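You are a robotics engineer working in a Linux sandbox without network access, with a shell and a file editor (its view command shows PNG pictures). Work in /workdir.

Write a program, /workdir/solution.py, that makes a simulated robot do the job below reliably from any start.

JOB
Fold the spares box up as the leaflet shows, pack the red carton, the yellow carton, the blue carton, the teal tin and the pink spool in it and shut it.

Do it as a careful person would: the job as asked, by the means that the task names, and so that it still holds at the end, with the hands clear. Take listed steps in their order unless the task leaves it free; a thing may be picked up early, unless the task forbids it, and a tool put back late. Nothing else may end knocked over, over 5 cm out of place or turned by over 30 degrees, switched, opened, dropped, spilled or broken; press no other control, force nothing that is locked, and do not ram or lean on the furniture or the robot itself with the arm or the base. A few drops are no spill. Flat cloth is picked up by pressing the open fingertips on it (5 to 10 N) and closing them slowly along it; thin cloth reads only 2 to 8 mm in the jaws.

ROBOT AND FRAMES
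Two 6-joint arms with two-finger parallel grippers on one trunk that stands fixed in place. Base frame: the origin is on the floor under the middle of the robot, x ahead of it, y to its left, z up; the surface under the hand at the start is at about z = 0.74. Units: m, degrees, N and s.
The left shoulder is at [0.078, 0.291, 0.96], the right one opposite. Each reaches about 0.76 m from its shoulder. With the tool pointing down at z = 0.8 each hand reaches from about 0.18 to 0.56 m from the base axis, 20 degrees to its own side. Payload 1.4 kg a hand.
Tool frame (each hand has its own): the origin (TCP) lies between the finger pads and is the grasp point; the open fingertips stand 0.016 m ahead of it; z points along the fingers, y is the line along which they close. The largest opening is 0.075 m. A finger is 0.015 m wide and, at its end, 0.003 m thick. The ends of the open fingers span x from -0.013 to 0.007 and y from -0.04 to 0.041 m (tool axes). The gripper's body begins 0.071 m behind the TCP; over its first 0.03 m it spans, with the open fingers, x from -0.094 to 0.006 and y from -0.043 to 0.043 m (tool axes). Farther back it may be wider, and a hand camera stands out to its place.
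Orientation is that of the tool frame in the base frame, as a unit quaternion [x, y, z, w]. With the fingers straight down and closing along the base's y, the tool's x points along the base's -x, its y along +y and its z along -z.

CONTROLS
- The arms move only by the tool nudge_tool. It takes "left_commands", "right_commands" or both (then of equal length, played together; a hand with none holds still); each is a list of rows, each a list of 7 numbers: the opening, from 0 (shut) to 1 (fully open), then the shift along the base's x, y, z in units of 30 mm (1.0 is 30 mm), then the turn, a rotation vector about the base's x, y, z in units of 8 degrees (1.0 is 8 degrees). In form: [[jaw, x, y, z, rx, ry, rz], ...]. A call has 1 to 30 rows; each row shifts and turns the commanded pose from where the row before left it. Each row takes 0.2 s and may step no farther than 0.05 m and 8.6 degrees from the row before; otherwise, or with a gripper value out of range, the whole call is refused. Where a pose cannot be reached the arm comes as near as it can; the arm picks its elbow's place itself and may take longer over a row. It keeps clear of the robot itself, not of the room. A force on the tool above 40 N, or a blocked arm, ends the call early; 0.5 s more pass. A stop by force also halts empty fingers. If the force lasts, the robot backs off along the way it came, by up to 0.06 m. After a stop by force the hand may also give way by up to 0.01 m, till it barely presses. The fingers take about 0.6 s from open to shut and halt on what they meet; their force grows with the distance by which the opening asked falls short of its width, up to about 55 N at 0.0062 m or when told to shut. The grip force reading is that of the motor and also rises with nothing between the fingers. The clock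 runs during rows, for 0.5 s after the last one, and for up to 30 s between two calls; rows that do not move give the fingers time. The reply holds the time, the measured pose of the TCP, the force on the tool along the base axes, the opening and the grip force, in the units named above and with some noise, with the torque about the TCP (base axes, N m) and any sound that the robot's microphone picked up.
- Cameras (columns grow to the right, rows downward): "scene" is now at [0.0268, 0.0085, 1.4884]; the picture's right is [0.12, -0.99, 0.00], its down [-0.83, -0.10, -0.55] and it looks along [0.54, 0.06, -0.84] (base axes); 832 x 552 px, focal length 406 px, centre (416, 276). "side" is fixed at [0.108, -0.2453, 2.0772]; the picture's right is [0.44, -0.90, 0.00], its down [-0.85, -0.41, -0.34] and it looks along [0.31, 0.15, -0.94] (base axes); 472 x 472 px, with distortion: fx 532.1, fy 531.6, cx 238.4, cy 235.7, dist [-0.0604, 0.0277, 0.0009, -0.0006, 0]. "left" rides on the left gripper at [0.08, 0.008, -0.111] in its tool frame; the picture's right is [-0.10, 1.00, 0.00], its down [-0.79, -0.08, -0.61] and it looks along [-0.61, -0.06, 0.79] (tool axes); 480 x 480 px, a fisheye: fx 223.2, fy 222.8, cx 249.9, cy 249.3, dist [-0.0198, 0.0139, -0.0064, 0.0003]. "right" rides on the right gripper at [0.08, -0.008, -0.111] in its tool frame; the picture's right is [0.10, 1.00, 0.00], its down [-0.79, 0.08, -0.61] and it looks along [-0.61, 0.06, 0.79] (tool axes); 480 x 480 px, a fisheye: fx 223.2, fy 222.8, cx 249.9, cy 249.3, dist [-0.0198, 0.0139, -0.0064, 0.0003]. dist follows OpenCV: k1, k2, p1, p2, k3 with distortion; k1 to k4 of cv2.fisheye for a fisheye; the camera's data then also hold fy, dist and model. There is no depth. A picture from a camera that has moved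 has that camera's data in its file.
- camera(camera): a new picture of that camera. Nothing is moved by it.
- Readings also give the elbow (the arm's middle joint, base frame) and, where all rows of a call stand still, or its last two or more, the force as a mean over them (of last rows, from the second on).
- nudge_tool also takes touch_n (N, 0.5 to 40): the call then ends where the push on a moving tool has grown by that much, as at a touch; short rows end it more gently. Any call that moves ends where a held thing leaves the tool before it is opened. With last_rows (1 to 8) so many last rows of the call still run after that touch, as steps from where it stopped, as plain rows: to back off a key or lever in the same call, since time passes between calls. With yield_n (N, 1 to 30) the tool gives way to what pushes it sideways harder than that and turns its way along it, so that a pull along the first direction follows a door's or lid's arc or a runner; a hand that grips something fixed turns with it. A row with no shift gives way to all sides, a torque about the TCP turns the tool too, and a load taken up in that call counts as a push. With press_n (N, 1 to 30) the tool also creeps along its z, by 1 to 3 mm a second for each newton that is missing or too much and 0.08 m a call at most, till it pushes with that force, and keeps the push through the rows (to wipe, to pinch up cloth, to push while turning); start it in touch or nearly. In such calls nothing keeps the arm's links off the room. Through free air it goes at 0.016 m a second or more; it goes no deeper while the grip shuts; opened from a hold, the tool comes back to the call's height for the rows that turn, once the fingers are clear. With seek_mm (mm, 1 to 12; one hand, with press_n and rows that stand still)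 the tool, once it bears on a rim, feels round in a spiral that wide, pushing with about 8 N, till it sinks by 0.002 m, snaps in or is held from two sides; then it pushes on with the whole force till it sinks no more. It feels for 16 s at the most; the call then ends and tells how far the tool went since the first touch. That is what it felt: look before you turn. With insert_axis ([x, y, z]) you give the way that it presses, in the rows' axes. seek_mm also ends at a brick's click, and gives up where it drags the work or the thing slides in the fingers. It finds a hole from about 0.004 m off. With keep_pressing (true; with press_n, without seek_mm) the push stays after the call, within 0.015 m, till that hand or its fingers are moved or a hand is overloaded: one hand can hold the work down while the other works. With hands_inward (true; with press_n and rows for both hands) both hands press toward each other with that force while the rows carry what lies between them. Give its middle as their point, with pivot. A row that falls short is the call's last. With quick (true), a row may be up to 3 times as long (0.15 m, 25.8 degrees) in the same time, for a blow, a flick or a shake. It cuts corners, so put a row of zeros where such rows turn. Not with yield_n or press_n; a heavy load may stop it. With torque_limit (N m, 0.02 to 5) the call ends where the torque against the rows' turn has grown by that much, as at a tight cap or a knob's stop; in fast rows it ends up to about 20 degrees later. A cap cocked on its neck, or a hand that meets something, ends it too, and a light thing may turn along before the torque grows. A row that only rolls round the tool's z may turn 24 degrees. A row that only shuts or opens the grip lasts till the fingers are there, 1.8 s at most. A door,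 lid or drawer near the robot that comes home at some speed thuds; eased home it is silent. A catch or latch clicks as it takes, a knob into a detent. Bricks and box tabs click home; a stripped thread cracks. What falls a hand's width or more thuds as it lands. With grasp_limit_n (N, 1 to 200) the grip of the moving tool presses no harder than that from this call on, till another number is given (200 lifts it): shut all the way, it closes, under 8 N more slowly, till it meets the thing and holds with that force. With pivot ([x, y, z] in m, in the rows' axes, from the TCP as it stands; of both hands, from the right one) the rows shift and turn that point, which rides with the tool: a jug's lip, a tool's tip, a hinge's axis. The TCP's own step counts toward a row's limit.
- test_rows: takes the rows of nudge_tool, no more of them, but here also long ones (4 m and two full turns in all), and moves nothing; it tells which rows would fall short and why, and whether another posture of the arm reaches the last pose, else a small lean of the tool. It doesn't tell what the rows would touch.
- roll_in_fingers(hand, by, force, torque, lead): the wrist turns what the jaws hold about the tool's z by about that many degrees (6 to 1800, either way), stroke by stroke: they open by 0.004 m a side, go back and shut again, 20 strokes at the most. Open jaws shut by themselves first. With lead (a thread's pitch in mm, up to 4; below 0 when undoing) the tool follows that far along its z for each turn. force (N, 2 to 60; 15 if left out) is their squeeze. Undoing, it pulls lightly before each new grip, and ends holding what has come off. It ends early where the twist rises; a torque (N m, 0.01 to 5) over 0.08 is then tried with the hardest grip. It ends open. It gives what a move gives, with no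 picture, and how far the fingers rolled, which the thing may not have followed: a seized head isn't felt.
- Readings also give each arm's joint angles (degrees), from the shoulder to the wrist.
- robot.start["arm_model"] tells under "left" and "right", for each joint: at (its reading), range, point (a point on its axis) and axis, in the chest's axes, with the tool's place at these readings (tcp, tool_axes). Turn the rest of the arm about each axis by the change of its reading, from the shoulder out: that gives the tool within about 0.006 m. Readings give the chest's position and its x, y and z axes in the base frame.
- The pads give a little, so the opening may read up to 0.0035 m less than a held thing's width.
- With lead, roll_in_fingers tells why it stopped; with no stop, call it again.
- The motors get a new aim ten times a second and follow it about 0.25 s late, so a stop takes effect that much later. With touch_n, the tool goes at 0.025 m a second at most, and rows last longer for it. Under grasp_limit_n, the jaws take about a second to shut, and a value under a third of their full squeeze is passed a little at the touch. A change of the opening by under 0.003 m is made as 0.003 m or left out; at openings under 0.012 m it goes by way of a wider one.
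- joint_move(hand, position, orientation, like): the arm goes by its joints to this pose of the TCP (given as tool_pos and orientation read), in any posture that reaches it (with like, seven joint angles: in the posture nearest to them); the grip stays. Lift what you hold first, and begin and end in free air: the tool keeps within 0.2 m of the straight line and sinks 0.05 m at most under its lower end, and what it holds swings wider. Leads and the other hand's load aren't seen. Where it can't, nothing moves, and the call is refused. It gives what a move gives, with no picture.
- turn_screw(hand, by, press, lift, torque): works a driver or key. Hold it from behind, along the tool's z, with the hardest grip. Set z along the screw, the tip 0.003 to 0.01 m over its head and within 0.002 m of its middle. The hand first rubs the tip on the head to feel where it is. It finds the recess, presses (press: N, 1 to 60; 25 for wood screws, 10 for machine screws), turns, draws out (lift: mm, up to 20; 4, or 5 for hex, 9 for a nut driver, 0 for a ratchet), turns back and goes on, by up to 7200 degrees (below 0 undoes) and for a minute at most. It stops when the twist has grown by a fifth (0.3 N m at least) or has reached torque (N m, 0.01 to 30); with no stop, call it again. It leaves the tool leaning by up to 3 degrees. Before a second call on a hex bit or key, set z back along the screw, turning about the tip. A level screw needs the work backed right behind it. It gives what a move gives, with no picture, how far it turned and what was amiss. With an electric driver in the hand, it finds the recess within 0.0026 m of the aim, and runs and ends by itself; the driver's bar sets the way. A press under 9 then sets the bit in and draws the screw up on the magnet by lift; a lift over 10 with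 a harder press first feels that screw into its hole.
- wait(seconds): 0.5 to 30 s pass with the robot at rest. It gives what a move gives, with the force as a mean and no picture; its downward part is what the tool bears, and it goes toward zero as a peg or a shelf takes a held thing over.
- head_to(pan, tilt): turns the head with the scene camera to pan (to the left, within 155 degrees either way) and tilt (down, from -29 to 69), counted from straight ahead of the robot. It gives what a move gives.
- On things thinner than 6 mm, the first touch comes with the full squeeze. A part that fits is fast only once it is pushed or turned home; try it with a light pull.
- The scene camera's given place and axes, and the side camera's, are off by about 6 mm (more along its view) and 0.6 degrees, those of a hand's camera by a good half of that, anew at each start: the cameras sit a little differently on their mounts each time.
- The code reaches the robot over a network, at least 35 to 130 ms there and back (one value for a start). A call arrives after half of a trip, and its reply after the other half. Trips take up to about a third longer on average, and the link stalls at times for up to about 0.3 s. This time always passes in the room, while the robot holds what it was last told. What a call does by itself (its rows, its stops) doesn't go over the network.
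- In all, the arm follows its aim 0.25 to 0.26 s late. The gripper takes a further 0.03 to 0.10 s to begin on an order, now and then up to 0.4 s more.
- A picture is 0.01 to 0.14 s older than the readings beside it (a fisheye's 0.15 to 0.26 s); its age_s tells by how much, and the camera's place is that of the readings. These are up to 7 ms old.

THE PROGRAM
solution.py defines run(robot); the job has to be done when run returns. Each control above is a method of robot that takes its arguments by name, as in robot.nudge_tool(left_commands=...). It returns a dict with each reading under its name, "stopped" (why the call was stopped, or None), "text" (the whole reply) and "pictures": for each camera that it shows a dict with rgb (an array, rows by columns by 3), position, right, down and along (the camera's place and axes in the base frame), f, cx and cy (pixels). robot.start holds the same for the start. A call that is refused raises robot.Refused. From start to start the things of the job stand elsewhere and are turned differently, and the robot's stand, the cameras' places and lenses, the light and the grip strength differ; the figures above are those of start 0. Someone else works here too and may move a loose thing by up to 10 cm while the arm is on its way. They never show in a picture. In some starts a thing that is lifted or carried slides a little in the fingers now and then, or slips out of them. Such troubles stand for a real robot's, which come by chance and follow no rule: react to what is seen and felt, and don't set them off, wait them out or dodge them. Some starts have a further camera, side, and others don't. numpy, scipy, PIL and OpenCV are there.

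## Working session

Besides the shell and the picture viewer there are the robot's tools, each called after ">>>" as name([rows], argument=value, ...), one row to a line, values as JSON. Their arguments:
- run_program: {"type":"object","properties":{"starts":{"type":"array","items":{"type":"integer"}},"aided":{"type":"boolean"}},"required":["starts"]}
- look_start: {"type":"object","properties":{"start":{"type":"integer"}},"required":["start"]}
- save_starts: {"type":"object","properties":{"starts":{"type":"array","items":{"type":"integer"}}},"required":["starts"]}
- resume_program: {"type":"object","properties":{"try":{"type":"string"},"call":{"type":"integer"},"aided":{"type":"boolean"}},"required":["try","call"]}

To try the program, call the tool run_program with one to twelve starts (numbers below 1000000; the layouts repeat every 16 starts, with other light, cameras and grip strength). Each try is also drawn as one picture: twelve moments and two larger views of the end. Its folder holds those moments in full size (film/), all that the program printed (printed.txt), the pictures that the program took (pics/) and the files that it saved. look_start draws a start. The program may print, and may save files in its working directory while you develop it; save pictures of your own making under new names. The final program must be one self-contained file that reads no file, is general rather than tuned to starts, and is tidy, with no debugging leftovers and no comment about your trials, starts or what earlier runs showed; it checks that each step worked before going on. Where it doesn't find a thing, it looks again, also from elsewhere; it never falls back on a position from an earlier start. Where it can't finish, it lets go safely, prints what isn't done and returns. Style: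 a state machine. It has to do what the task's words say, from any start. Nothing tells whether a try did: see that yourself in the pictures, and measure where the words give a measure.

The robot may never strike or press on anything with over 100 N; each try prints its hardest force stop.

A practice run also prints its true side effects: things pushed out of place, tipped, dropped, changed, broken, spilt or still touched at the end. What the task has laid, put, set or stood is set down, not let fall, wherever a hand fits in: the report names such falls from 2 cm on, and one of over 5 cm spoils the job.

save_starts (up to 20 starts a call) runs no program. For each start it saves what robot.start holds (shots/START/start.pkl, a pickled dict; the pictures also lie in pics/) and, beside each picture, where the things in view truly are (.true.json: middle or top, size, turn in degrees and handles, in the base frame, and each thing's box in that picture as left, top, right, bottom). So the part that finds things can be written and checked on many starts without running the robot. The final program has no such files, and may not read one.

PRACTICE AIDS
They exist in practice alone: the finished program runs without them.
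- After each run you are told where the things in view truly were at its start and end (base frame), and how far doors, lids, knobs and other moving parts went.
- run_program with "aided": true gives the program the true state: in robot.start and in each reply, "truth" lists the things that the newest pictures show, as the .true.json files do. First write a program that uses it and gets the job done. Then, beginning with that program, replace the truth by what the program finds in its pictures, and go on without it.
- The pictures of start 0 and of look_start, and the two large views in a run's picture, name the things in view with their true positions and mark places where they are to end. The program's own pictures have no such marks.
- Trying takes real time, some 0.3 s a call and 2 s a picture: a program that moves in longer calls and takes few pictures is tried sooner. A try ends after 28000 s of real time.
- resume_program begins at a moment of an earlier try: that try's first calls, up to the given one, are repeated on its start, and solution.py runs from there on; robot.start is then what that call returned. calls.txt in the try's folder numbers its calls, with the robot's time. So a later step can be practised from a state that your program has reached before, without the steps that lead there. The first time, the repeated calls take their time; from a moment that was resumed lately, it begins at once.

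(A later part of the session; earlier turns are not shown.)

```bash
cd /workdir && wc -l src/*.py exp/*.py dev/*.py && cat mk.py lg
```

```text
    98 src/a_geometry.py
    77 src/b_model.py
    45 src/c_picture.py
   215 src/d_fit.py
   183 src/e_arm.py
   111 src/f_rig.py
    57 src/g_job.py
    27 exp/e1.py
    13 exp/e10.py
    25 exp/e2.py
    34 exp/e3.py
    26 exp/e4.py
    31 exp/e5.py
    10 exp/e6.py
     5 exp/e7.py
    62 exp/e8.py
    14 exp/e9.py
    59 exp/lib.py
   250 exp/lib2.py
    36 dev/cam.py
    60 dev/harness.py
    32 dev/kin.py
    23 dev/lib0.py
    61 dev/lib1.py
    33 dev/lib2.py
    24 dev/mont.py
    30 dev/off.py
    16 dev/t1.py
    31 dev/t10.py
    10 dev/t11.py
    14 dev/t12.py
    16 dev/t13.py
    33 dev/t14.py
    13 dev/t15.py
    15 dev/t2.py
    23 dev/t3.py
    15 dev/t4.py
    20 dev/t5.py
    14 dev/t6.py
    45 dev/t7.py
    40 dev/t8.py
    10 dev/t9.py
    20 dev/vis.py
  1976 total
#!/usr/bin/env python3
# mk.py EXPERIMENT.py [RUNPREFIX CALL]  -> solution.py = src + harness + experiment (defines main(j))
import sys,glob,base64,zlib
s=''.join(open(f).read() for f in sorted(glob.glob('/workdir/src/*.py')))+open('/workdir/dev/harness.py').read()+open('/workdir/exp/lib.py').read()+open('/workdir/exp/lib2.py').read()+open(sys.argv[1]).read()
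r=None
if len(sys.argv)>2: r=base64.b64encode(zlib.compress(open(glob.glob(f'/workdir/runs/{sys.argv[2]}*/ck_{sys.argv[3]}.pkl')[0],'rb').read())).decode()
open('/workdir/solution.py','w').write(s+f'\nRESUME={r!r}\n'); compile(s,'s','exec')
#!/bin/bash
n=$(ls /workdir/runs | tail -1 | cut -c1-3); for d in /workdir/runs/${1:-$n}*; do echo "== $(basename $d)"; cat $d/log.txt; done
```

```bash
cd /workdir && cat src/a_geometry.py src/b_model.py src/c_picture.py src/e_arm.py
```

```text
"""Folds the spares box, packs the five spares in it and shuts it.

Lengths are in millimetres and angles in degrees, except where the robot is addressed.
Box frame: origin on the table under the middle of the box's floor, u (x) toward the far side,
v (y) toward the front wall, z up.
"""
import re

import cv2
import numpy as np
from scipy import ndimage
from scipy.optimize import least_squares
from scipy.spatial.transform import Rotation

X, Y, Z = np.eye(3)
TABLE_Z = 740.0


# ---------------------------------------------------------------- geometry

def vec(*values):
    return np.array(values, float)


def unit(v):
    v = np.asarray(v, float)
    return v / (np.linalg.norm(v, axis=-1, keepdims=True) + 1e-12)


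def sin(degrees):
    return np.sin(np.radians(degrees))


def cos(degrees):
    return np.cos(np.radians(degrees))


def wrap(degrees, period=360.0):
    return (degrees + period / 2) % period - period / 2


def acos(value):
    return np.degrees(np.arccos(np.clip(value, -1, 1)))


def atan(rise, run):
    return np.degrees(np.arctan2(rise, run))


def bearing(v):
    return atan(v[..., 1], v[..., 0])


def turn(rotvec):
    """Rotation matrix of a rotation vector in degrees."""
    return cv2.Rodrigues(np.radians(np.asarray(rotvec, float)))[0]


def rotvec(matrix):
    return Rotation.from_matrix(matrix[:3, :3]).as_rotvec(degrees=True)


def spin(axis, degrees):
    """Rotation matrices about one axis, for any number of angles."""
    cross, degrees = np.cross(np.eye(3), axis), np.asarray(degrees, float)[..., None, None]
    return np.eye(3) + sin(degrees) * cross + (1 - cos(degrees)) * (cross @ cross)


def pose(rotation=np.eye(3), position=(0, 0, 0)):
    result = np.zeros(np.broadcast_shapes(np.shape(rotation)[:-2], np.shape(position)[:-1]) + (4, 4))
    result[..., :3, :3], result[..., :3, 3], result[..., 3, 3] = rotation, position, 1
    return result


def inverse(frame):
    return pose(frame[:3, :3].T, -frame[:3, :3].T @ frame[:3, 3])


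def apply(frame, points):
    """Moves points by a frame, or a list of points by each of many frames."""
    shift = frame[:3, 3] if frame.ndim == 2 else frame[..., None, :3, 3]
    return np.asarray(points, float) @ np.swapaxes(frame[..., :3, :3], -1, -2) + shift


def about(point, rotation, shift=(0, 0, 0)):
    """The motion that turns about a point by a rotation vector and then shifts."""
    matrix = turn(rotation)
    return pose(matrix, np.asarray(point) - matrix @ point + shift)


def within(polygon, points, margin=0.0):
    """Which plane points lie in a convex polygon, or less than margin outside it."""
    sides = np.roll(polygon, -1, axis=0) - polygon
    normals = unit(sides[:, ::-1] * [1, -1])
    normals *= np.sign(((polygon - polygon.mean(0)) * normals).sum(1))[:, None]
    return (points @ normals.T - (polygon * normals).sum(1)).max(-1) < margin


# ---------------------------------------------------------------- the blank

CARD = 3.0


class Panel:
    """A rigid piece of the blank, given as it lies flat; it reaches out from its crease."""

    def __init__(self, parent, hinge, outward, corners, kinds):
        self.parent = parent
        self.hinge = vec(*hinge, CARD / 2)
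        self.outward = vec(*outward, 0)
        self.axis = np.cross(self.outward, Z)
        self.corners = np.array(corners, float)
        self.kinds = kinds  # a letter for each side: c crease, e cut edge, s slit while flat, - none


def strip(parent, v0, v1, half0, half1, kinds):
    corners = [(-half0, v0), (half0, v0), (half1, v1), (-half1, v1)]
    return Panel(parent, (0, v0), (0, np.sign(v1 - v0)), corners, kinds)


def cut_blank():
    panels = {
        "floor": strip(None, -91.5, 91.5, 101.5, 101.5, "----"),
        "front": strip("floor", 91.5, 140.5, 103, 103, "cs-s"),
        "top": strip("front", 140.5, 147.5, 99, 99, "c---"),
        "inner": strip("top", 147.5, 194, 98, 98, "ceee"),
        "back": strip("floor", -91.5, -141, 103, 103, "cs-s"),
        "lid": strip("back", -141, -313, 97, 97, "c---"),
        "flap": strip("lid", -313, -352.5, 93, 82, "ceee"),
    }
    for name, s in (("near", -1), ("far", 1)):
        def mirrored(*corners):
            return [(s * u, v) for u, v in corners]
        panels[name + " side"] = Panel(
            "floor", (s * 101.5, 0), (s, 0), mirrored((101.5, -88.5), (101.5, 88.5), (151, 88.5), (151, -88.5)), "c-e-")
        panels[name + " front ear"] = Panel(
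            name + " side", (0, 88.5), (0, 1),
            mirrored((104.5, 88.5), (149.5, 88.5), (149.5, 128), (140, 148), (104.5, 148)), "ceees")
        panels[name + " back ear"] = Panel(
            name + " side", (0, -88.5), (0, -1),
            mirrored((104.5, -88.5), (149.5, -88.5), (149.5, -125), (140, -143), (104.5, -143)), "ceees")
        panels[name + " wing"] = Panel(
            "lid", (s * 97, 0), (s, 0), mirrored((97, -303), (97, -146), (122, -161), (139, -190), (139, -288)), "c-eee")
    return panels


PANELS = cut_blank()
NAMES = list(PANELS)


def panel_frames(angles):
    """For each panel the motion from where it lies flat to where the crease angles put it."""
    frames = {}
    for name, panel in PANELS.items():
        if panel.parent is None:
            frames[name] = np.eye(4)
        elif angles.get(name, 0):
            frames[name] = frames[panel.parent] @ about(panel.hinge, panel.axis * angles[name])
        else:
            frames[name] = frames[panel.parent]
    return frames


def hidden(frames, eye, points):
    """Which points some panel hides from the eye."""
    result = np.zeros(len(points), bool)
    for name, panel in PANELS.items():
        back = inverse(frames[name])
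        start, ends = apply(back, eye) - Z * CARD / 2, apply(back, points) - Z * CARD / 2
        beyond = ends[:, 2] * np.sign(start[2]) < -CARD
        share = start[2] / np.where(beyond, start[2] - ends[:, 2], 1)
        result |= beyond & within(panel.corners, (start + share[:, None] * (ends - start))[:, :2], 2.0)
    return result


# ---------------------------------------------------------------- pictures

class Picture:
    """A camera's picture with its lens and its pose as the robot reads it."""

    def __init__(self, data):
        self.rgb = np.ascontiguousarray(data["rgb"])
        axes = np.array([data["right"], data["down"], data["along"]], float).T
        self.pose = pose(Rotation.from_matrix(axes).as_matrix(), 1000 * np.asarray(data["position"], float))
        self.focal = vec(data["f"], data.get("fy", data["f"]))
        self.centre = vec(data["cx"], data["cy"]) - 0.5
        self.fisheye = data.get("model") == "fisheye"
        self.dist = np.asarray(data.get("dist", np.zeros(5)), float)
        red, green, blue = np.moveaxis(np.log(self.rgb.astype(np.float32) + 4), 2, 0)
        # brightness, yellowness and redness; light and shade add to the first alone
        self.tones = np.dstack([(red + green + blue) / 3, (red + green) / 2 - blue, red - green])

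    def pixels(self, points):
        """Where points given in the camera's own frame show."""
        x, y, z = np.moveaxis(points, -1, 0)
        k = self.dist
        if self.fisheye:
            radius = np.hypot(x, y) + 1e-9
            angle = np.arctan2(radius, z)
            gain = angle * np.polyval([k[3], k[2], k[1], k[0], 1], np.minimum(angle, 1.5) ** 2) / radius
            u, v = x * gain, y * gain
        else:
            a, b = x / np.maximum(z, 1), y / np.maximum(z, 1)
            r2 = a * a + b * b
            gain = np.polyval([k[4], k[1], k[0], 1], r2)
            u = a * gain + 2 * k[2] * a * b + k[3] * (r2 + 2 * a * a)
            v = b * gain + 2 * k[3] * a * b + k[2] * (r2 + 2 * b * b)
        return np.stack([u, v], -1) * self.focal + self.centre

    def shows(self, pixels):
        height, width = self.rgb.shape[:2]
        inside = ((pixels > 3) & (pixels < [width - 4, height - 4])).all(-1)
        return inside & (np.linalg.norm(pixels - self.centre, axis=-1) < 236) if self.fisheye else inside

    def sample(self, pixels, image=None):
        grid = pixels.astype(np.float32).reshape(pixels.shape[0], -1, 2)
        values = cv2.remap(self.tones if image is None else image, grid, None, cv2.INTER_LINEAR)
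        return values.reshape(pixels.shape[:-1] + values.shape[2:])


# ---------------------------------------------------------------- an arm

OPEN = 75.0
TIP = vec(0, 0, 15.5)
STIFFNESS = vec(80, 80, 80, 10, 10, 10) * 1000 * np.pi / 180  # N mm per degree
WRIST, CUFF, FOREARM_KINK = vec(-44.4, 0, -166.3), 74.0, 13.77
LIMITS = np.array([(-148, -88, 24, -88, -88, -118), (148, 118, 175, 88, 88, 118)], float)
NOD_STOP = 84.0
# balls that fill the hand, the fingers' ends last: centre in the tool frame, radius, and the jaw they ride on
HAND_BALLS = np.array(
    [(-40, 0, -168, 37, 0), (-44, 0, -133, 33, 0), (-65, 0, -92, 28, 0), (-20, 0, -92, 28, 0), (35, 0, -111, 12, 0), (84, 0, -115, 21, 0)]
    + [(x, s * y, z, radius, s * rides) for x, y, z, radius, rides in (
        (-6, 38, -64, 14, 0), (-44, 38, -64, 14, 0), (-82, 38, -64, 14, 0), (-8, 13, -56, 15, 1), (-45, 13, -54, 15, 1),
        (-80, 6, -56, 12, 1), (-4, 8, -33, 10, 1), (-38, 7, -33, 10, 1), (-1, 3, -11, 6, 1), (-22, 3, -11, 6, 1), (-1, 1, 10, 4, 1))
       for s in (-1, 1)], float)
RADII = np.r_[50, 32, 32, 34, 52, 40, HAND_BALLS[:, 3]]


def room(joints):
    """By how many degrees postures stay clear of the joints' limits."""
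    return np.minimum(joints - LIMITS[0], LIMITS[1] - joints).min(-1)


class Goal:
    """Puts a point of the tool (anchor) at a place, with the tool's axes, its opening and the force it exerts."""

    def __init__(self, place, axes, opening=0.0, anchor=TIP, force=(0, 0, 0)):
        self.place, self.axes, self.opening = np.array(place, float), axes, float(opening)
        self.anchor, self.force = np.array(anchor, float), np.array(force, float)

    @property
    def tool(self):
        return pose(self.axes, self.place - self.axes @ self.anchor)

    def but(self, shift=(0, 0, 0), **changes):
        return Goal(**{**vars(self), "place": self.place + shift, **changes})

    def moved(self, frame):
        rotation = frame[:3, :3]
        return self.but(place=apply(frame, self.place), axes=rotation @ self.axes, force=rotation @ self.force)

    def toward(self, other, share):
        def mix(a, b):
            return a + (b - a) * share
        axes = turn(rotvec(other.axes @ self.axes.T) * share) @ self.axes
        return Goal(mix(self.place, other.place), axes, mix(self.opening, other.opening),
                    mix(self.anchor, other.anchor), mix(self.force, other.force))


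class Arm:
    """One arm's kinematics, and the errors that lie between its readings and its true pose."""
    # joint offsets, turn and shift of the camera on its mount, turn and shift of the whole arm
    ERROR_SPREAD = vec(2, 2, 2, 3, 3, 3, 0.4, 0.4, 0.4, 3, 3, 4, 1, 1, 1, 15, 15, 12)
    WORK_CENTRE = vec(420, -100, TABLE_Z)

    def __init__(self, name, start):
        model = start["arm_model"][name]
        foot, shoulder, _, elbow, cuff, _, _ = 1000 * (np.array(model["point"]) + start["chest position"])
        self.name = name
        self.base = vec(*foot[:2], shoulder[2])
        self.offset, self.upper, self.fore = np.linalg.norm(np.diff([self.base, shoulder, elbow, cuff], axis=0), axis=1)
        self.errors = np.zeros(18)
        self.read(start)
        self.nominal_mount = inverse(self.chain(self.joints)[0]) @ Picture(start["pictures"][name]).pose
        self.aim_here(self.width)

    def chain(self, joints):
        """The tool's pose and each joint's point and axis, for any number of postures."""
        swing, lift, bend, nod, tilt, roll = np.moveaxis(joints, -1, 0)
        plane = spin(Z, swing)
        upper, fore, cuff = (plane @ spin(Y, angle) for angle in (lift, lift + bend - FOREARM_KINK, lift + bend + nod))
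        axes = cuff @ spin(X, tilt) @ spin(Z, roll)
        links = [0 * plane[..., 0], self.offset * plane[..., 0], self.upper * upper[..., 2], self.fore * fore[..., 2],
                 CUFF * cuff[..., 2], -WRIST[2] * axes[..., 2]]
        points = self.base + np.cumsum(np.stack(links, -2), -2)
        hinges = np.stack([plane[..., 2], plane[..., 1], plane[..., 1], plane[..., 1], cuff[..., 0], axes[..., 2]], -2)
        return pose(axes, points[..., 4, :] - axes @ WRIST), points, hinges

    def solve(self, tool):
        """Joint angles for any number of tool poses; out of reach, the elbow passes its limit."""
        axes = tool[..., :3, :3]
        wrist = tool[..., :3, 3] + axes @ WRIST - self.base
        swing = bearing(wrist)
        m = spin(Z, -swing) @ axes
        slope = atan(m[..., 0, 2], m[..., 2, 2]) % 360
        out, up = np.hypot(wrist[..., 0], wrist[..., 1]) - self.offset - CUFF * sin(slope), wrist[..., 2] - CUFF * cos(slope)
        span = np.hypot(out, up)
        lift = atan(out, up) - acos((self.upper ** 2 + span ** 2 - self.fore ** 2) / (2 * self.upper * span))
        bend = acos((span ** 2 - self.upper ** 2 - self.fore ** 2) / (2 * self.upper * self.fore)) + FOREARM_KINK
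        bend = bend - np.maximum(span - self.upper - self.fore, 0)
        return np.stack([swing, lift, bend, slope - lift - bend, acos(m[..., 1, 2]) - 90, atan(m[..., 1, 0], m[..., 1, 1])], -1)

    def read(self, reply):
        def value(key):
            return np.array(reply[f"{self.name}_{key}"], float)
        self.joints = self.solve(pose(Rotation.from_quat(value("orientation")).as_matrix(), 1000 * value("tool_pos")))
        self.width, self.grip, self.force = 1000 * float(value("grip_width")), float(value("grip_force")), value("ft_force")

    def aim_here(self, opening):
        """Takes the measured pose as the commanded one."""
        self.aim = self.joints.copy()
        self.goal = Goal(self.at(), self.tool[:3, :3], min(opening, OPEN))

    def skew(self, errors):
        return about(self.WORK_CENTRE, errors[12:15], errors[15:])

    def true_tool(self, joints, errors):
        return self.skew(errors) @ self.chain(joints + errors[:6])[0]

    def mount(self, errors):
        return self.nominal_mount @ pose(turn(errors[6:9]), errors[9:12])

    @property
    def tool(self):
        return self.true_tool(self.joints, self.errors)

    @property
    def camera(self):
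        return self.tool @ self.mount(self.errors)

    def at(self, anchor=TIP):
        return apply(self.tool, anchor)

    def joints_for(self, tool):
        return self.solve(inverse(self.skew(self.errors)) @ tool) - self.errors[:6]

    def postures(self, goals):
        """The joints at some goals, and their aims: beyond by as much as the goals' forces make them give."""
        joints = self.joints_for(np.array([goal.tool for goal in goals]))
        tools, points, hinges = self.chain(joints)
        levers = apply(tools, [[goal.anchor] for goal in goals]) - points
        return joints, joints + (np.cross(hinges, levers) * [[goal.force] for goal in goals]).sum(-1) / STIFFNESS

    def posture(self, goal):
        return self.postures([goal])[1][0]

    def balls(self, joints, openings, errors):
        """Centres of the balls that stand for the arm's bulk, for a list of postures."""
        tools, points, hinges = self.chain(joints + errors[:6])
        elbow, cuff, wrist = points[:, 2], points[:, 3], points[:, 4]
        limb = [cuff + (elbow - cuff) * share for share in (1, 0.7, 0.45, 0.22, 0)] + [wrist - 65 * hinges[:, 4]]
        hand = HAND_BALLS[:, :3] + np.reshape(openings, (-1, 1, 1)) / 2 * HAND_BALLS[:, 4:] * Y
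        return apply(self.skew(errors), np.concatenate([np.stack(limb, 1), apply(tools, hand)], 1))

    def calibrate(self, views, finger_marks):
        """Fits the errors to camera poses seen at some postures and to where the own fingers show."""
        picture, points, pixels, across = finger_marks

        def misfit(errors):
            mount = self.mount(errors)
            parts = [errors / self.ERROR_SPREAD,
                     ((picture.pixels(apply(inverse(mount), points)) - pixels) * across).sum(1) / 0.6]
            for joints, camera in views:
                told, seen = self.true_tool(joints, errors), camera @ inverse(mount)
                below = vec(*seen[:2, 3], TABLE_Z)
                motion = told @ inverse(seen)
                parts += [(apply(motion, below) - below) / 0.7, rotvec(motion) / 0.3]
            return np.concatenate(parts)
        result = least_squares(misfit, self.errors, loss="soft_l1", f_scale=2.0, x_scale=self.ERROR_SPREAD)
        self.errors = result.x
        return np.sqrt(np.mean(result.fun[18:] ** 2))


def find_fingers(pictures, mount):
    """Points on the open fingers' outline, where a hand's pictures show them, and the outline's normals there."""
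    picture = pictures[0]
    red = cv2.GaussianBlur(np.median([p.rgb[..., 0] for p in pictures], axis=0).astype(np.float32), (0, 0), 0.7)
    outline = [(5.7, np.interp(z, (-42.5, -12.6, 13.5), (57.5, 44.3, 40.2)), z) for z in (-36, -28, -20, -6, 0, 5, 10)]
    points = np.array([vec(x, s * y, z) for s in (-1, 1) for x, y, z in outline + [(5.2, 39, 15.5)] * 4])
    outward = np.array([n for s in (-1, 1) for n in [s * Y] * len(outline) + [Z] * 4])

    def show(places):
        return picture.pixels(apply(inverse(mount), places))
    across = unit(show(points + outward) - show(points))
    shifts = np.mgrid[-9:9.1:0.75, -8:8.1:0.5, -9:9.1:0.75].reshape(3, -1).T
    shown = show(points + shifts[:, None])
    contrast = picture.sample(shown + 1.5 * across, red) - picture.sample(shown - 1.5 * across, red)
    pixels = shown[contrast.sum(1).argmax()]
    offsets = np.arange(-3, 3.1, 0.25)
    rise = np.maximum(np.gradient(picture.sample(pixels[:, None] + across[:, None] * offsets[:, None], red), axis=1), 1e-3) ** 3
    return picture, points, pixels + across * (rise @ offsets / rise.sum(1))[:, None], across
```

```bash
cd /workdir && cat src/f_rig.py src/g_job.py dev/harness.py exp/lib.py
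```

```text
# ---------------------------------------------------------------- the robot

HANDS = ("left", "right")
DECK_EDGE, DECK_TOP = 168.0, 855.0


class Trouble(Exception):
    """A step went wrong."""


def stance(yaw=0.0, pitch=0.0, roll=0.0):
    """Tool axes: straight down with the camera behind, turned by roll, tips swung ahead by pitch, all turned by yaw."""
    return turn(Z * yaw) @ turn(-Y * pitch) @ turn(Z * roll) @ np.diag([-1.0, 1.0, -1.0])


def hand_points(opening):
    """Corners of the hand in the tool frame."""
    w = opening / 2
    half = [(6, w + 3, 15), (-7, w + 3, 15), (6, w + 7, -13), (-33, w + 7, -13), (6, w + 26, -55), (-60, w + 26, -55),
            (-94, w + 10, -48), (8, max(43, w + 26), -75), (-94, 43, -75), (-92, 20, -102), (98, 24, -116), (82, 24, -98),
            (70, 24, -133), (30, 8, -111), (-15, 30, -130), (-15, 30, -190), (-75, 30, -190)]
    return np.array([(x, s * y, z) for x, y, z in half for s in (-1, 1)], float)


def deck_gap(goal):
    points = apply(goal.tool, hand_points(goal.opening))
    return np.maximum(points[:, 0] - DECK_EDGE, points[:, 2] - DECK_TOP).min()


class Rig:
    """Moves the hands to true poses and takes pictures."""

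    def __init__(self, robot):
        self.robot = robot
        self.arms = {hand: Arm(hand, robot.start) for hand in HANDS}
        self.head = 1000 * np.asarray(robot.start["pictures"]["scene"]["position"])
        self.heard = ""

    def call(self, control, **arguments):
        reply = getattr(self.robot, control)(**arguments)
        if "left_tool_pos" in reply:
            for arm in self.arms.values():
                arm.read(reply)
        return reply

    def picture(self, camera):
        return Picture(self.call("camera", camera=camera)["pictures"][camera])

    def face(self, place):
        """Turns the head toward a place."""
        sight = np.asarray(place) - self.head
        tilt = atan(-sight[2], np.hypot(*sight[:2]))
        self.call("head_to", pan=float(bearing(sight)), tilt=float(min(tilt, 68)))

    def move(self, paths, speed=120.0, rest=0, free=False, **options):
        """Takes each hand through its goals, at a speed in mm/s: in straight lines or, if free, by its joints."""
        paths = {hand: path if isinstance(path, list) else [path] for hand, path in paths.items()}
        tracks = {hand: [(self.arms[hand].aim, self.arms[hand].goal)] for hand in paths}
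        for leg in range(max(map(len, paths.values()))):
            legs, count = {}, 1
            for hand, path in paths.items():
                (aim, start), end = tracks[hand][-1], path[min(leg, len(path) - 1)]
                end_aim = self.arms[hand].posture(end)
                if room(end_aim) < -3:
                    raise Trouble(f"the {hand} hand can't reach its place")
                way = np.linalg.norm(apply(self.arms[hand].chain(end_aim)[0] - self.arms[hand].chain(aim)[0], TIP))
                way = max(way, abs(end.opening - start.opening) / 2, (np.abs(end_aim - aim) * (6, 6, 6, 3.5, 3.5, 3.5)).max(),
                          4.5 * np.linalg.norm(rotvec(end.axes @ start.axes.T)))
                legs[hand], count = (aim, start, end_aim, end), max(count, int(np.ceil(way / (0.2 * speed))))
            for hand, (aim, start, end_aim, end) in legs.items():
                for share in np.arange(1, count + 1) / count:
                    goal = start.toward(end, share)
                    joints = aim + (end_aim - aim) * share
                    tracks[hand].append((joints if free else self.arms[hand].posture(goal), goal))
        return self.play({hand: track + track[-1:] * rest for hand, track in tracks.items()}, options)

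    def rows(self, hand, track):
        arm = self.arms[hand]
        poses = [arm.chain(np.clip(joints, *LIMITS))[0] for joints, _ in track]
        return np.array([[np.clip(goal.opening / OPEN, 0, 1), *(b[:3, 3] - a[:3, 3]) / 30, *rotvec(b @ inverse(a)) / 8]
                         for a, b, (_, goal) in zip(poses, poses[1:], track[1:])])

    def play(self, tracks, options):
        """Sends tracks of joint aims as rows; tells whether they ran to their end."""
        rows = {hand: self.rows(hand, track) for hand, track in tracks.items()}
        steps = np.vstack(list(rows.values()))
        if np.linalg.norm(steps[:, 1:4], axis=1).max() > 1.6 or np.linalg.norm(steps[:, 4:], axis=1).max() > 1.06:
            return self.play({hand: track[:1] + [step for a, b in zip(track, track[1:]) for step in (((a[0] + b[0]) / 2, b[1]), b)]
                              for hand, track in tracks.items()}, options)
        total = len(steps) // len(rows)
        for first in range(0, total, 30):
            reply = self.call("nudge_tool", **{f"{hand}_commands": rows[hand][first:first + 30].tolist() for hand in rows}, **options)
            self.heard += reply["text"]
            for hand, track in tracks.items():
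                arm = self.arms[hand]
                joints, arm.goal = track[min(first + 30, total)]
                arm.aim = np.clip(joints, *LIMITS)
                if reply["stopped"] or f"{hand} hand out of reach" in reply["text"]:
                    arm.aim_here(arm.width if reply["stopped"] and arm.grip < 3 else arm.goal.opening)
            if "out of reach" in reply["text"]:
                raise Trouble("a hand fell short of its way")
            if reply["stopped"]:
                if "left the tool" in reply["stopped"] and not getattr(self, "carrying", False):
                    row = min(total, first + int(re.search(r"row (\d+)|$", reply["stopped"])[1] or 30))
                    return self.play({hand: [(self.arms[hand].aim, None)] + track[row:] for hand, track in tracks.items()}, options)
                if "touch_n" in options:
                    return False
                raise Trouble(reply["stopped"])
        return True


# ---------------------------------------------------------------- the job

PARKED = {"left": Goal((290, 450, 930), stance(30, 15), OPEN), "right": Goal((230, -570, 950), stance(-55, 20), OPEN)}


class Job:
    def __init__(self, robot):
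        self.rig = Rig(robot)
        self.arms = self.rig.arms
        self.box = None
        self.angles = dict.fromkeys(NAMES[1:], 0.0)
        self.head_error = np.eye(4)

    def survey(self):
        self.rig.move(PARKED, 150, free=True)
        self.rig.face((430, -200, TABLE_Z))
        picture = self.rig.picture("scene")
        box = find_blank(picture)

        def placed(x):
            return box @ about((0, -80, 0), Z * x[0], (x[1], x[2], 0))
        fit = Fit([picture], lambda x: ([inverse(placed(x)) @ picture.pose @ pose(turn(x[3:6]), x[6:])], {}),
                  [1.5, 8, 8, 0.4, 0.4, 0.4, 3, 3, 6])
        self.box, self.head_error = placed(fit.x), pose(turn(fit.x[3:6]), fit.x[6:])

    def viewpoints(self, hand, count):
        """Well spread poses from which a hand's camera sees the flat blank."""
        arm, random, found = self.arms[hand], np.random.default_rng(0), []
        for _ in range(600):
            v = random.uniform(-40, 190) if hand == "left" else random.uniform(-300, 110)
            place = apply(self.box, (random.uniform(-90, 80), v, random.uniform(55, 110)))
            yaw = bearing(place - arm.base) + random.uniform(-50, 50)
            goal = Goal(place, stance(yaw, random.uniform(0, 42), random.uniform(-75, 75)), OPEN)
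            joints = arm.posture(goal)
            lowest = apply(goal.tool, hand_points(OPEN))[:, 2].min()
            if room(joints) > 10 and deck_gap(goal) > 40 and lowest > TABLE_Z + 50:
                found.append((joints, goal))
            if len(found) == 60:
                break
        chosen = found[:1]
        while len(chosen) < min(count, len(found)):
            chosen.append(max(found, key=lambda a: min(np.linalg.norm((a[0] - b[0]) * [2, 1, 1, 1, 2, 0.7]) for b in chosen)))
        return [goal for _, goal in sorted(chosen, key=lambda a: a[0][5])]

    def calibrate(self):
        for hand, arm in self.arms.items():
            views, pictures = [], []
            for goal in self.viewpoints(hand, 8):
                self.rig.move({hand: goal}, 150, rest=2, free=True)
                pictures.append(self.rig.picture(hand))
                camera, tip = inverse(self.box) @ arm.camera, apply(inverse(self.box), arm.at())
                fit = Fit(pictures[-1:], lambda x: ([about(tip, x[:3], x[3:]) @ camera], {}), [3, 3, 3, 10, 10, 8])
                if fit.share > 0.65 and fit.matched > 40:
                    views.append((arm.joints, self.box @ fit.cameras[0]))
            e = arm.calibrate(views, find_fingers(pictures, arm.nominal_mount))
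            log(hand, len(views), e, arm.errors)
            self.rig.move({hand: PARKED[hand]}, 150, free=True)

# ================= development harness
import pickle, base64, zlib, traceback
np.set_printoptions(precision=1,suppress=True,linewidth=200)
LOG=open('log.txt','w')
def log(*a): print(*a,file=LOG,flush=True)
TN={'right side':'near side','left side':'far side','right front ear':'near front ear','left front ear':'far front ear','right back ear':'near back ear','left back ear':'far back ear','front wall':'front','wall top':'top','inner wall':'inner','back wall':'back','lid':'lid','right lid wing':'near wing','left lid wing':'far wing','lid flap':'flap'}
AB={'near side':'Sn','far side':'Sf','near front ear':'FEn','far front ear':'FEf','near back ear':'BEn','far back ear':'BEf','front':'FW','top':'WT','inner':'IW','back':'BW','lid':'L','near wing':'Wn','far wing':'Wf','flap':'Fl'}
class DEV:
    n=0; tag=None; out=[]; T={}; cur={}; last=None; job=None; trace=[]; calls=[]
def I(v): return '['+' '.join('%d'%round(x) for x in v)+']'
def tang(n): return [t['now'] for k,t in DEV.T.items() if TN.get(k[11:])==n][0]
def truth():
    b=DEV.cur.get('spares box')
    return ' '.join('%s=%.0f'%(AB[TN[n[11:]]],t['now']) for n,t in sorted(DEV.cur.items()) if 'now' in t and abs(t['now'])>0.9)+(' box%s %d%s'%(I(1000*np.array(b['centre'])-[0,0,741.5]),wrap(b['yaw']+180),' tilt%d'%b['tilt'] if b['tilt'] else '') if b else '')
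def state(tag,*hands):
    j=DEV.job
    log(DEV.n,tag,*['%s%s F%s w%.1f g%.0f'%(h[0].upper(),apply(inverse(j.box),j.arms[h].at(j.arms[h].goal.anchor)),I(j.arms[h].force@j.box[:3,:3]),j.arms[h].width,j.arms[h].grip) for h in hands],truth())
_call=Rig.call
def call(self,control,**kw):
    DEV.n+=1
    r=_call(self,control,**kw)
    if 'truth' in r: DEV.cur={t['name']:t for t in r['truth']}; DEV.T.update(DEV.cur)
    if control=='camera':
        j=DEV.job; c=kw['camera']
        DEV.out.append(dict(r,n=DEV.n,T=dict(DEV.T),last=DEV.last,box=j.box,angles=dict(j.angles),cam=j.arms[c].camera if c in j.arms else None,head=j.head_error,tools={h:(a.tool,a.width) for h,a in j.arms.items()}))
    else:
        DEV.last=r
        ex=[l for l in r['text'].split('\n') if not l.startswith(('time_s','left_','right_','chest','head','left joints','right joints'))]
        if ex: log('   !',DEV.n,[e[:150] for e in ex if not e.startswith('stops so')])
        DEV.calls.append((DEV.n,control,kw,{k:v for k,v in r.items() if k!='pictures'}))
    return r
Rig.call=call
_play=Rig.play
def play(self,tracks,options):
    r=_play(self,tracks,options)
    for h,t in tracks.items(): DEV.trace.append((h,np.array([x[0] for x in t]),self.arms[h].joints,t[-1][1].force))
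    return r
Rig.play=play
def plain(o):
    if isinstance(o,(Goal,Arm)): return ('#obj',type(o).__name__,plain(vars(o)))
    if isinstance(o,dict): return {k:plain(v) for k,v in o.items()}
    return o
def unplain(o):
    if isinstance(o,tuple) and len(o)==3 and isinstance(o[0],str) and o[0]=='#obj':
        x=object.__new__(globals()[o[1]]); vars(x).update(unplain(o[2])); return x
    if isinstance(o,dict): return {k:unplain(v) for k,v in o.items()}
    return o
def checkpoint(tag):
    pickle.dump(dict(n=DEV.n,tag=tag,T=DEV.T,job=plain({k:v for k,v in vars(DEV.job).items() if k!='rig'}),rig={k:v for k,v in vars(DEV.job.rig).items() if k not in('robot','arms','heard')}),open(f'ck_{DEV.n}.pkl','wb'))
    log('CHECKPOINT',DEV.n,tag,'t=%.0f'%(DEV.last or {}).get('time_s',0))
def run(robot):
    if RESUME:
        s=pickle.loads(zlib.decompress(base64.b64decode(RESUME))); j=object.__new__(Job); vars(j).update(unplain(s['job']))
        j.rig=object.__new__(Rig); vars(j.rig).update(s['rig'],robot=robot,arms=j.arms,heard=''); DEV.n=s['n']; DEV.T=s['T']; DEV.tag=s['tag']
    else: j=Job(robot)
    DEV.job=j
    try: main(j)
    except Exception as e: log(' < '.join(f'{f.name}:{f.lineno}' for f in traceback.extract_tb(e.__traceback__)[:0:-1]),repr(e))
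    pickle.dump(DEV.out,open('out.pkl','wb')); pickle.dump(DEV.calls,open('calls.pkl','wb')); pickle.dump(DEV.trace,open('trace.pkl','wb'))

def go(tag,h,g,speed=40,rest=0,**o):
    j=DEV.job
    r=j.rig.move({h:[x.moved(j.box) for x in (g if isinstance(g,list) else [g])]},speed,rest,**o)
    if tag: state(tag,h)
    return r
def here(h): return DEV.job.arms[h].goal.moved(inverse(DEV.job.box))
def rise(h,z,**ch):
    g=here(h).but(force=(0,0,0),**ch); go('',h,[g,g.but((0,0,z-g.place[2]))],80)
def look(h,loose={},shift=4,head=True):
    j=DEV.job
    p=j.rig.picture(h); cam=j.arms[h].camera; tip=j.arms[h].at(); names=list(loose)
    def placed(x): return j.box@about((0,0,0),Z*x[0],(x[1],x[2],0))
    def model(x): return [inverse(placed(x))@about(tip,(x[3],x[4],0),Z*x[5])@cam],{**j.angles,**{n:j.angles[n]+d for n,d in zip(names,x[6:])}}
    f=Fit([p],model,[shift/3,shift,shift,.4,.4,1]+list(loose.values()))
    j.box=placed(f.x); j.angles=f.angles
    if head: j.rig.picture('scene')
    log('  look',len(DEV.out)-1-head,f.matched,'%.2f'%f.share,f.x[:6],' '.join('%s %.0f(%.0f)'%(AB[n],f.angles[n],tang(n)) for n in names))
def stages(*fs):
    names=[f.__name__ for f in fs]; k=names.index(DEV.tag)+1 if DEV.tag else 0
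    for f in fs[k:]: f(DEV.job); checkpoint(f.__name__)
def cal(j):
    j.survey(); j.calibrate(); j.rig.face(apply(j.box,(0,-40,0))); j.rig.picture('scene')
def drag(h,at,R,shift,N=8):
    j=DEV.job; g=Goal(at,R,70)
    go('',h,g.but((0,0,70)),150,free=True); go('',h,g.but((0,0,-2)),60); g=g.but(force=(0,0,-N)); go('',h,g)
    go('drag',h,g.but(shift,force=g.force+0.45*N*unit(shift)),60,rest=2); rise(h,70)
    j.box=j.box@pose(position=shift); look(h,shift=12)
def ratchet(h,name,L,along,sign,target,tilt=45,N=24):
    """one stage"""
    j=DEV.job; P=PANELS[name]; A=j.arms[h]; rest=j.angles[name]; out=P.outward
    c=P.hinge+np.abs(P.axis)*along+Z*1.5
    R0=np.array([np.cross(-sign*out,-Z),-sign*out,-Z]).T
    first=rest<3
    a=14 if first else min(69-L*cos(rest),L+7)
    def G(phi,w,o=None,N=N,side=0): return Goal(c-out*(a+2.7),turn(P.axis*phi)@R0,w if o is None else o,(0,sign*(w/2+2.7),15.5),-Z*N-out*side)
    w0=min(75,a+L*cos(rest)+8); p0=-3.5 if first else -1
    go('',h,G(0,w0,N=0).but(Z*70),150,free=True,grasp_limit_n=200)
    go('',h,G(p0,w0,N=0).but(Z*7),70,rest=2)
    go('',h,[G(p0,w0,N=0).but(-Z*1.5),G(p0,w0)],30)
    s=L*sin(rest-p0)-a*sin(p0)-2.5
    def width(phi,th): return a*cos(phi)+L*cos(th-phi)+1.5*sin(th-phi)-1.5*sin(phi) if th<90+phi else (a*sin(th)+1.5-1.5*cos(th))/sin(th-phi)
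    def stick(phi): return phi+90-acos((s+a*sin(phi))/L)
    if rest<55:
        go('sq',h,G(p0,width(p0,rest),0,side=4),rest=6,grasp_limit_n=13)
        for phis,S in (((5,),14),((12,),15),((20,),16),((30,),16.1),((tilt,),16.2)):
            go(f'p{phis[-1]} exp{stick(phis[-1]):.0f}',h,[G(p,min(A.width,width(p,stick(p))),0,side=5) for p in phis],grasp_limit_n=S if rest<15 else 12)
        w=A.width; phi=tilt
        go('end',h,G(phi,w,0),rest=2); w=A.width
    else:
        r=L-15; path=[G(p0,width(p0,rest))]
        for th in list(range(int(rest)+10,target-4,10))+[target]:
            phi=min(tilt,atan(r*sin(th),a+r*cos(th)),(th-rest)*1.0); w=width(phi,th); path.append(G(phi,w))
        k=len(path)//2
        go('mid',h,path[:k],grasp_limit_n=200); go('mid',h,path[k:-2]); go('end',h,path[-2:],rest=3)
    go('',h,G(phi*0.7,75),rest=2,grasp_limit_n=200)
    go('',h,[G(phi*0.5,75,N=0),G(0,75,N=0).but(Z*70)],70,rest=1)
    j.angles[name]=tang(name)+3
    look(h,{name:8})
```

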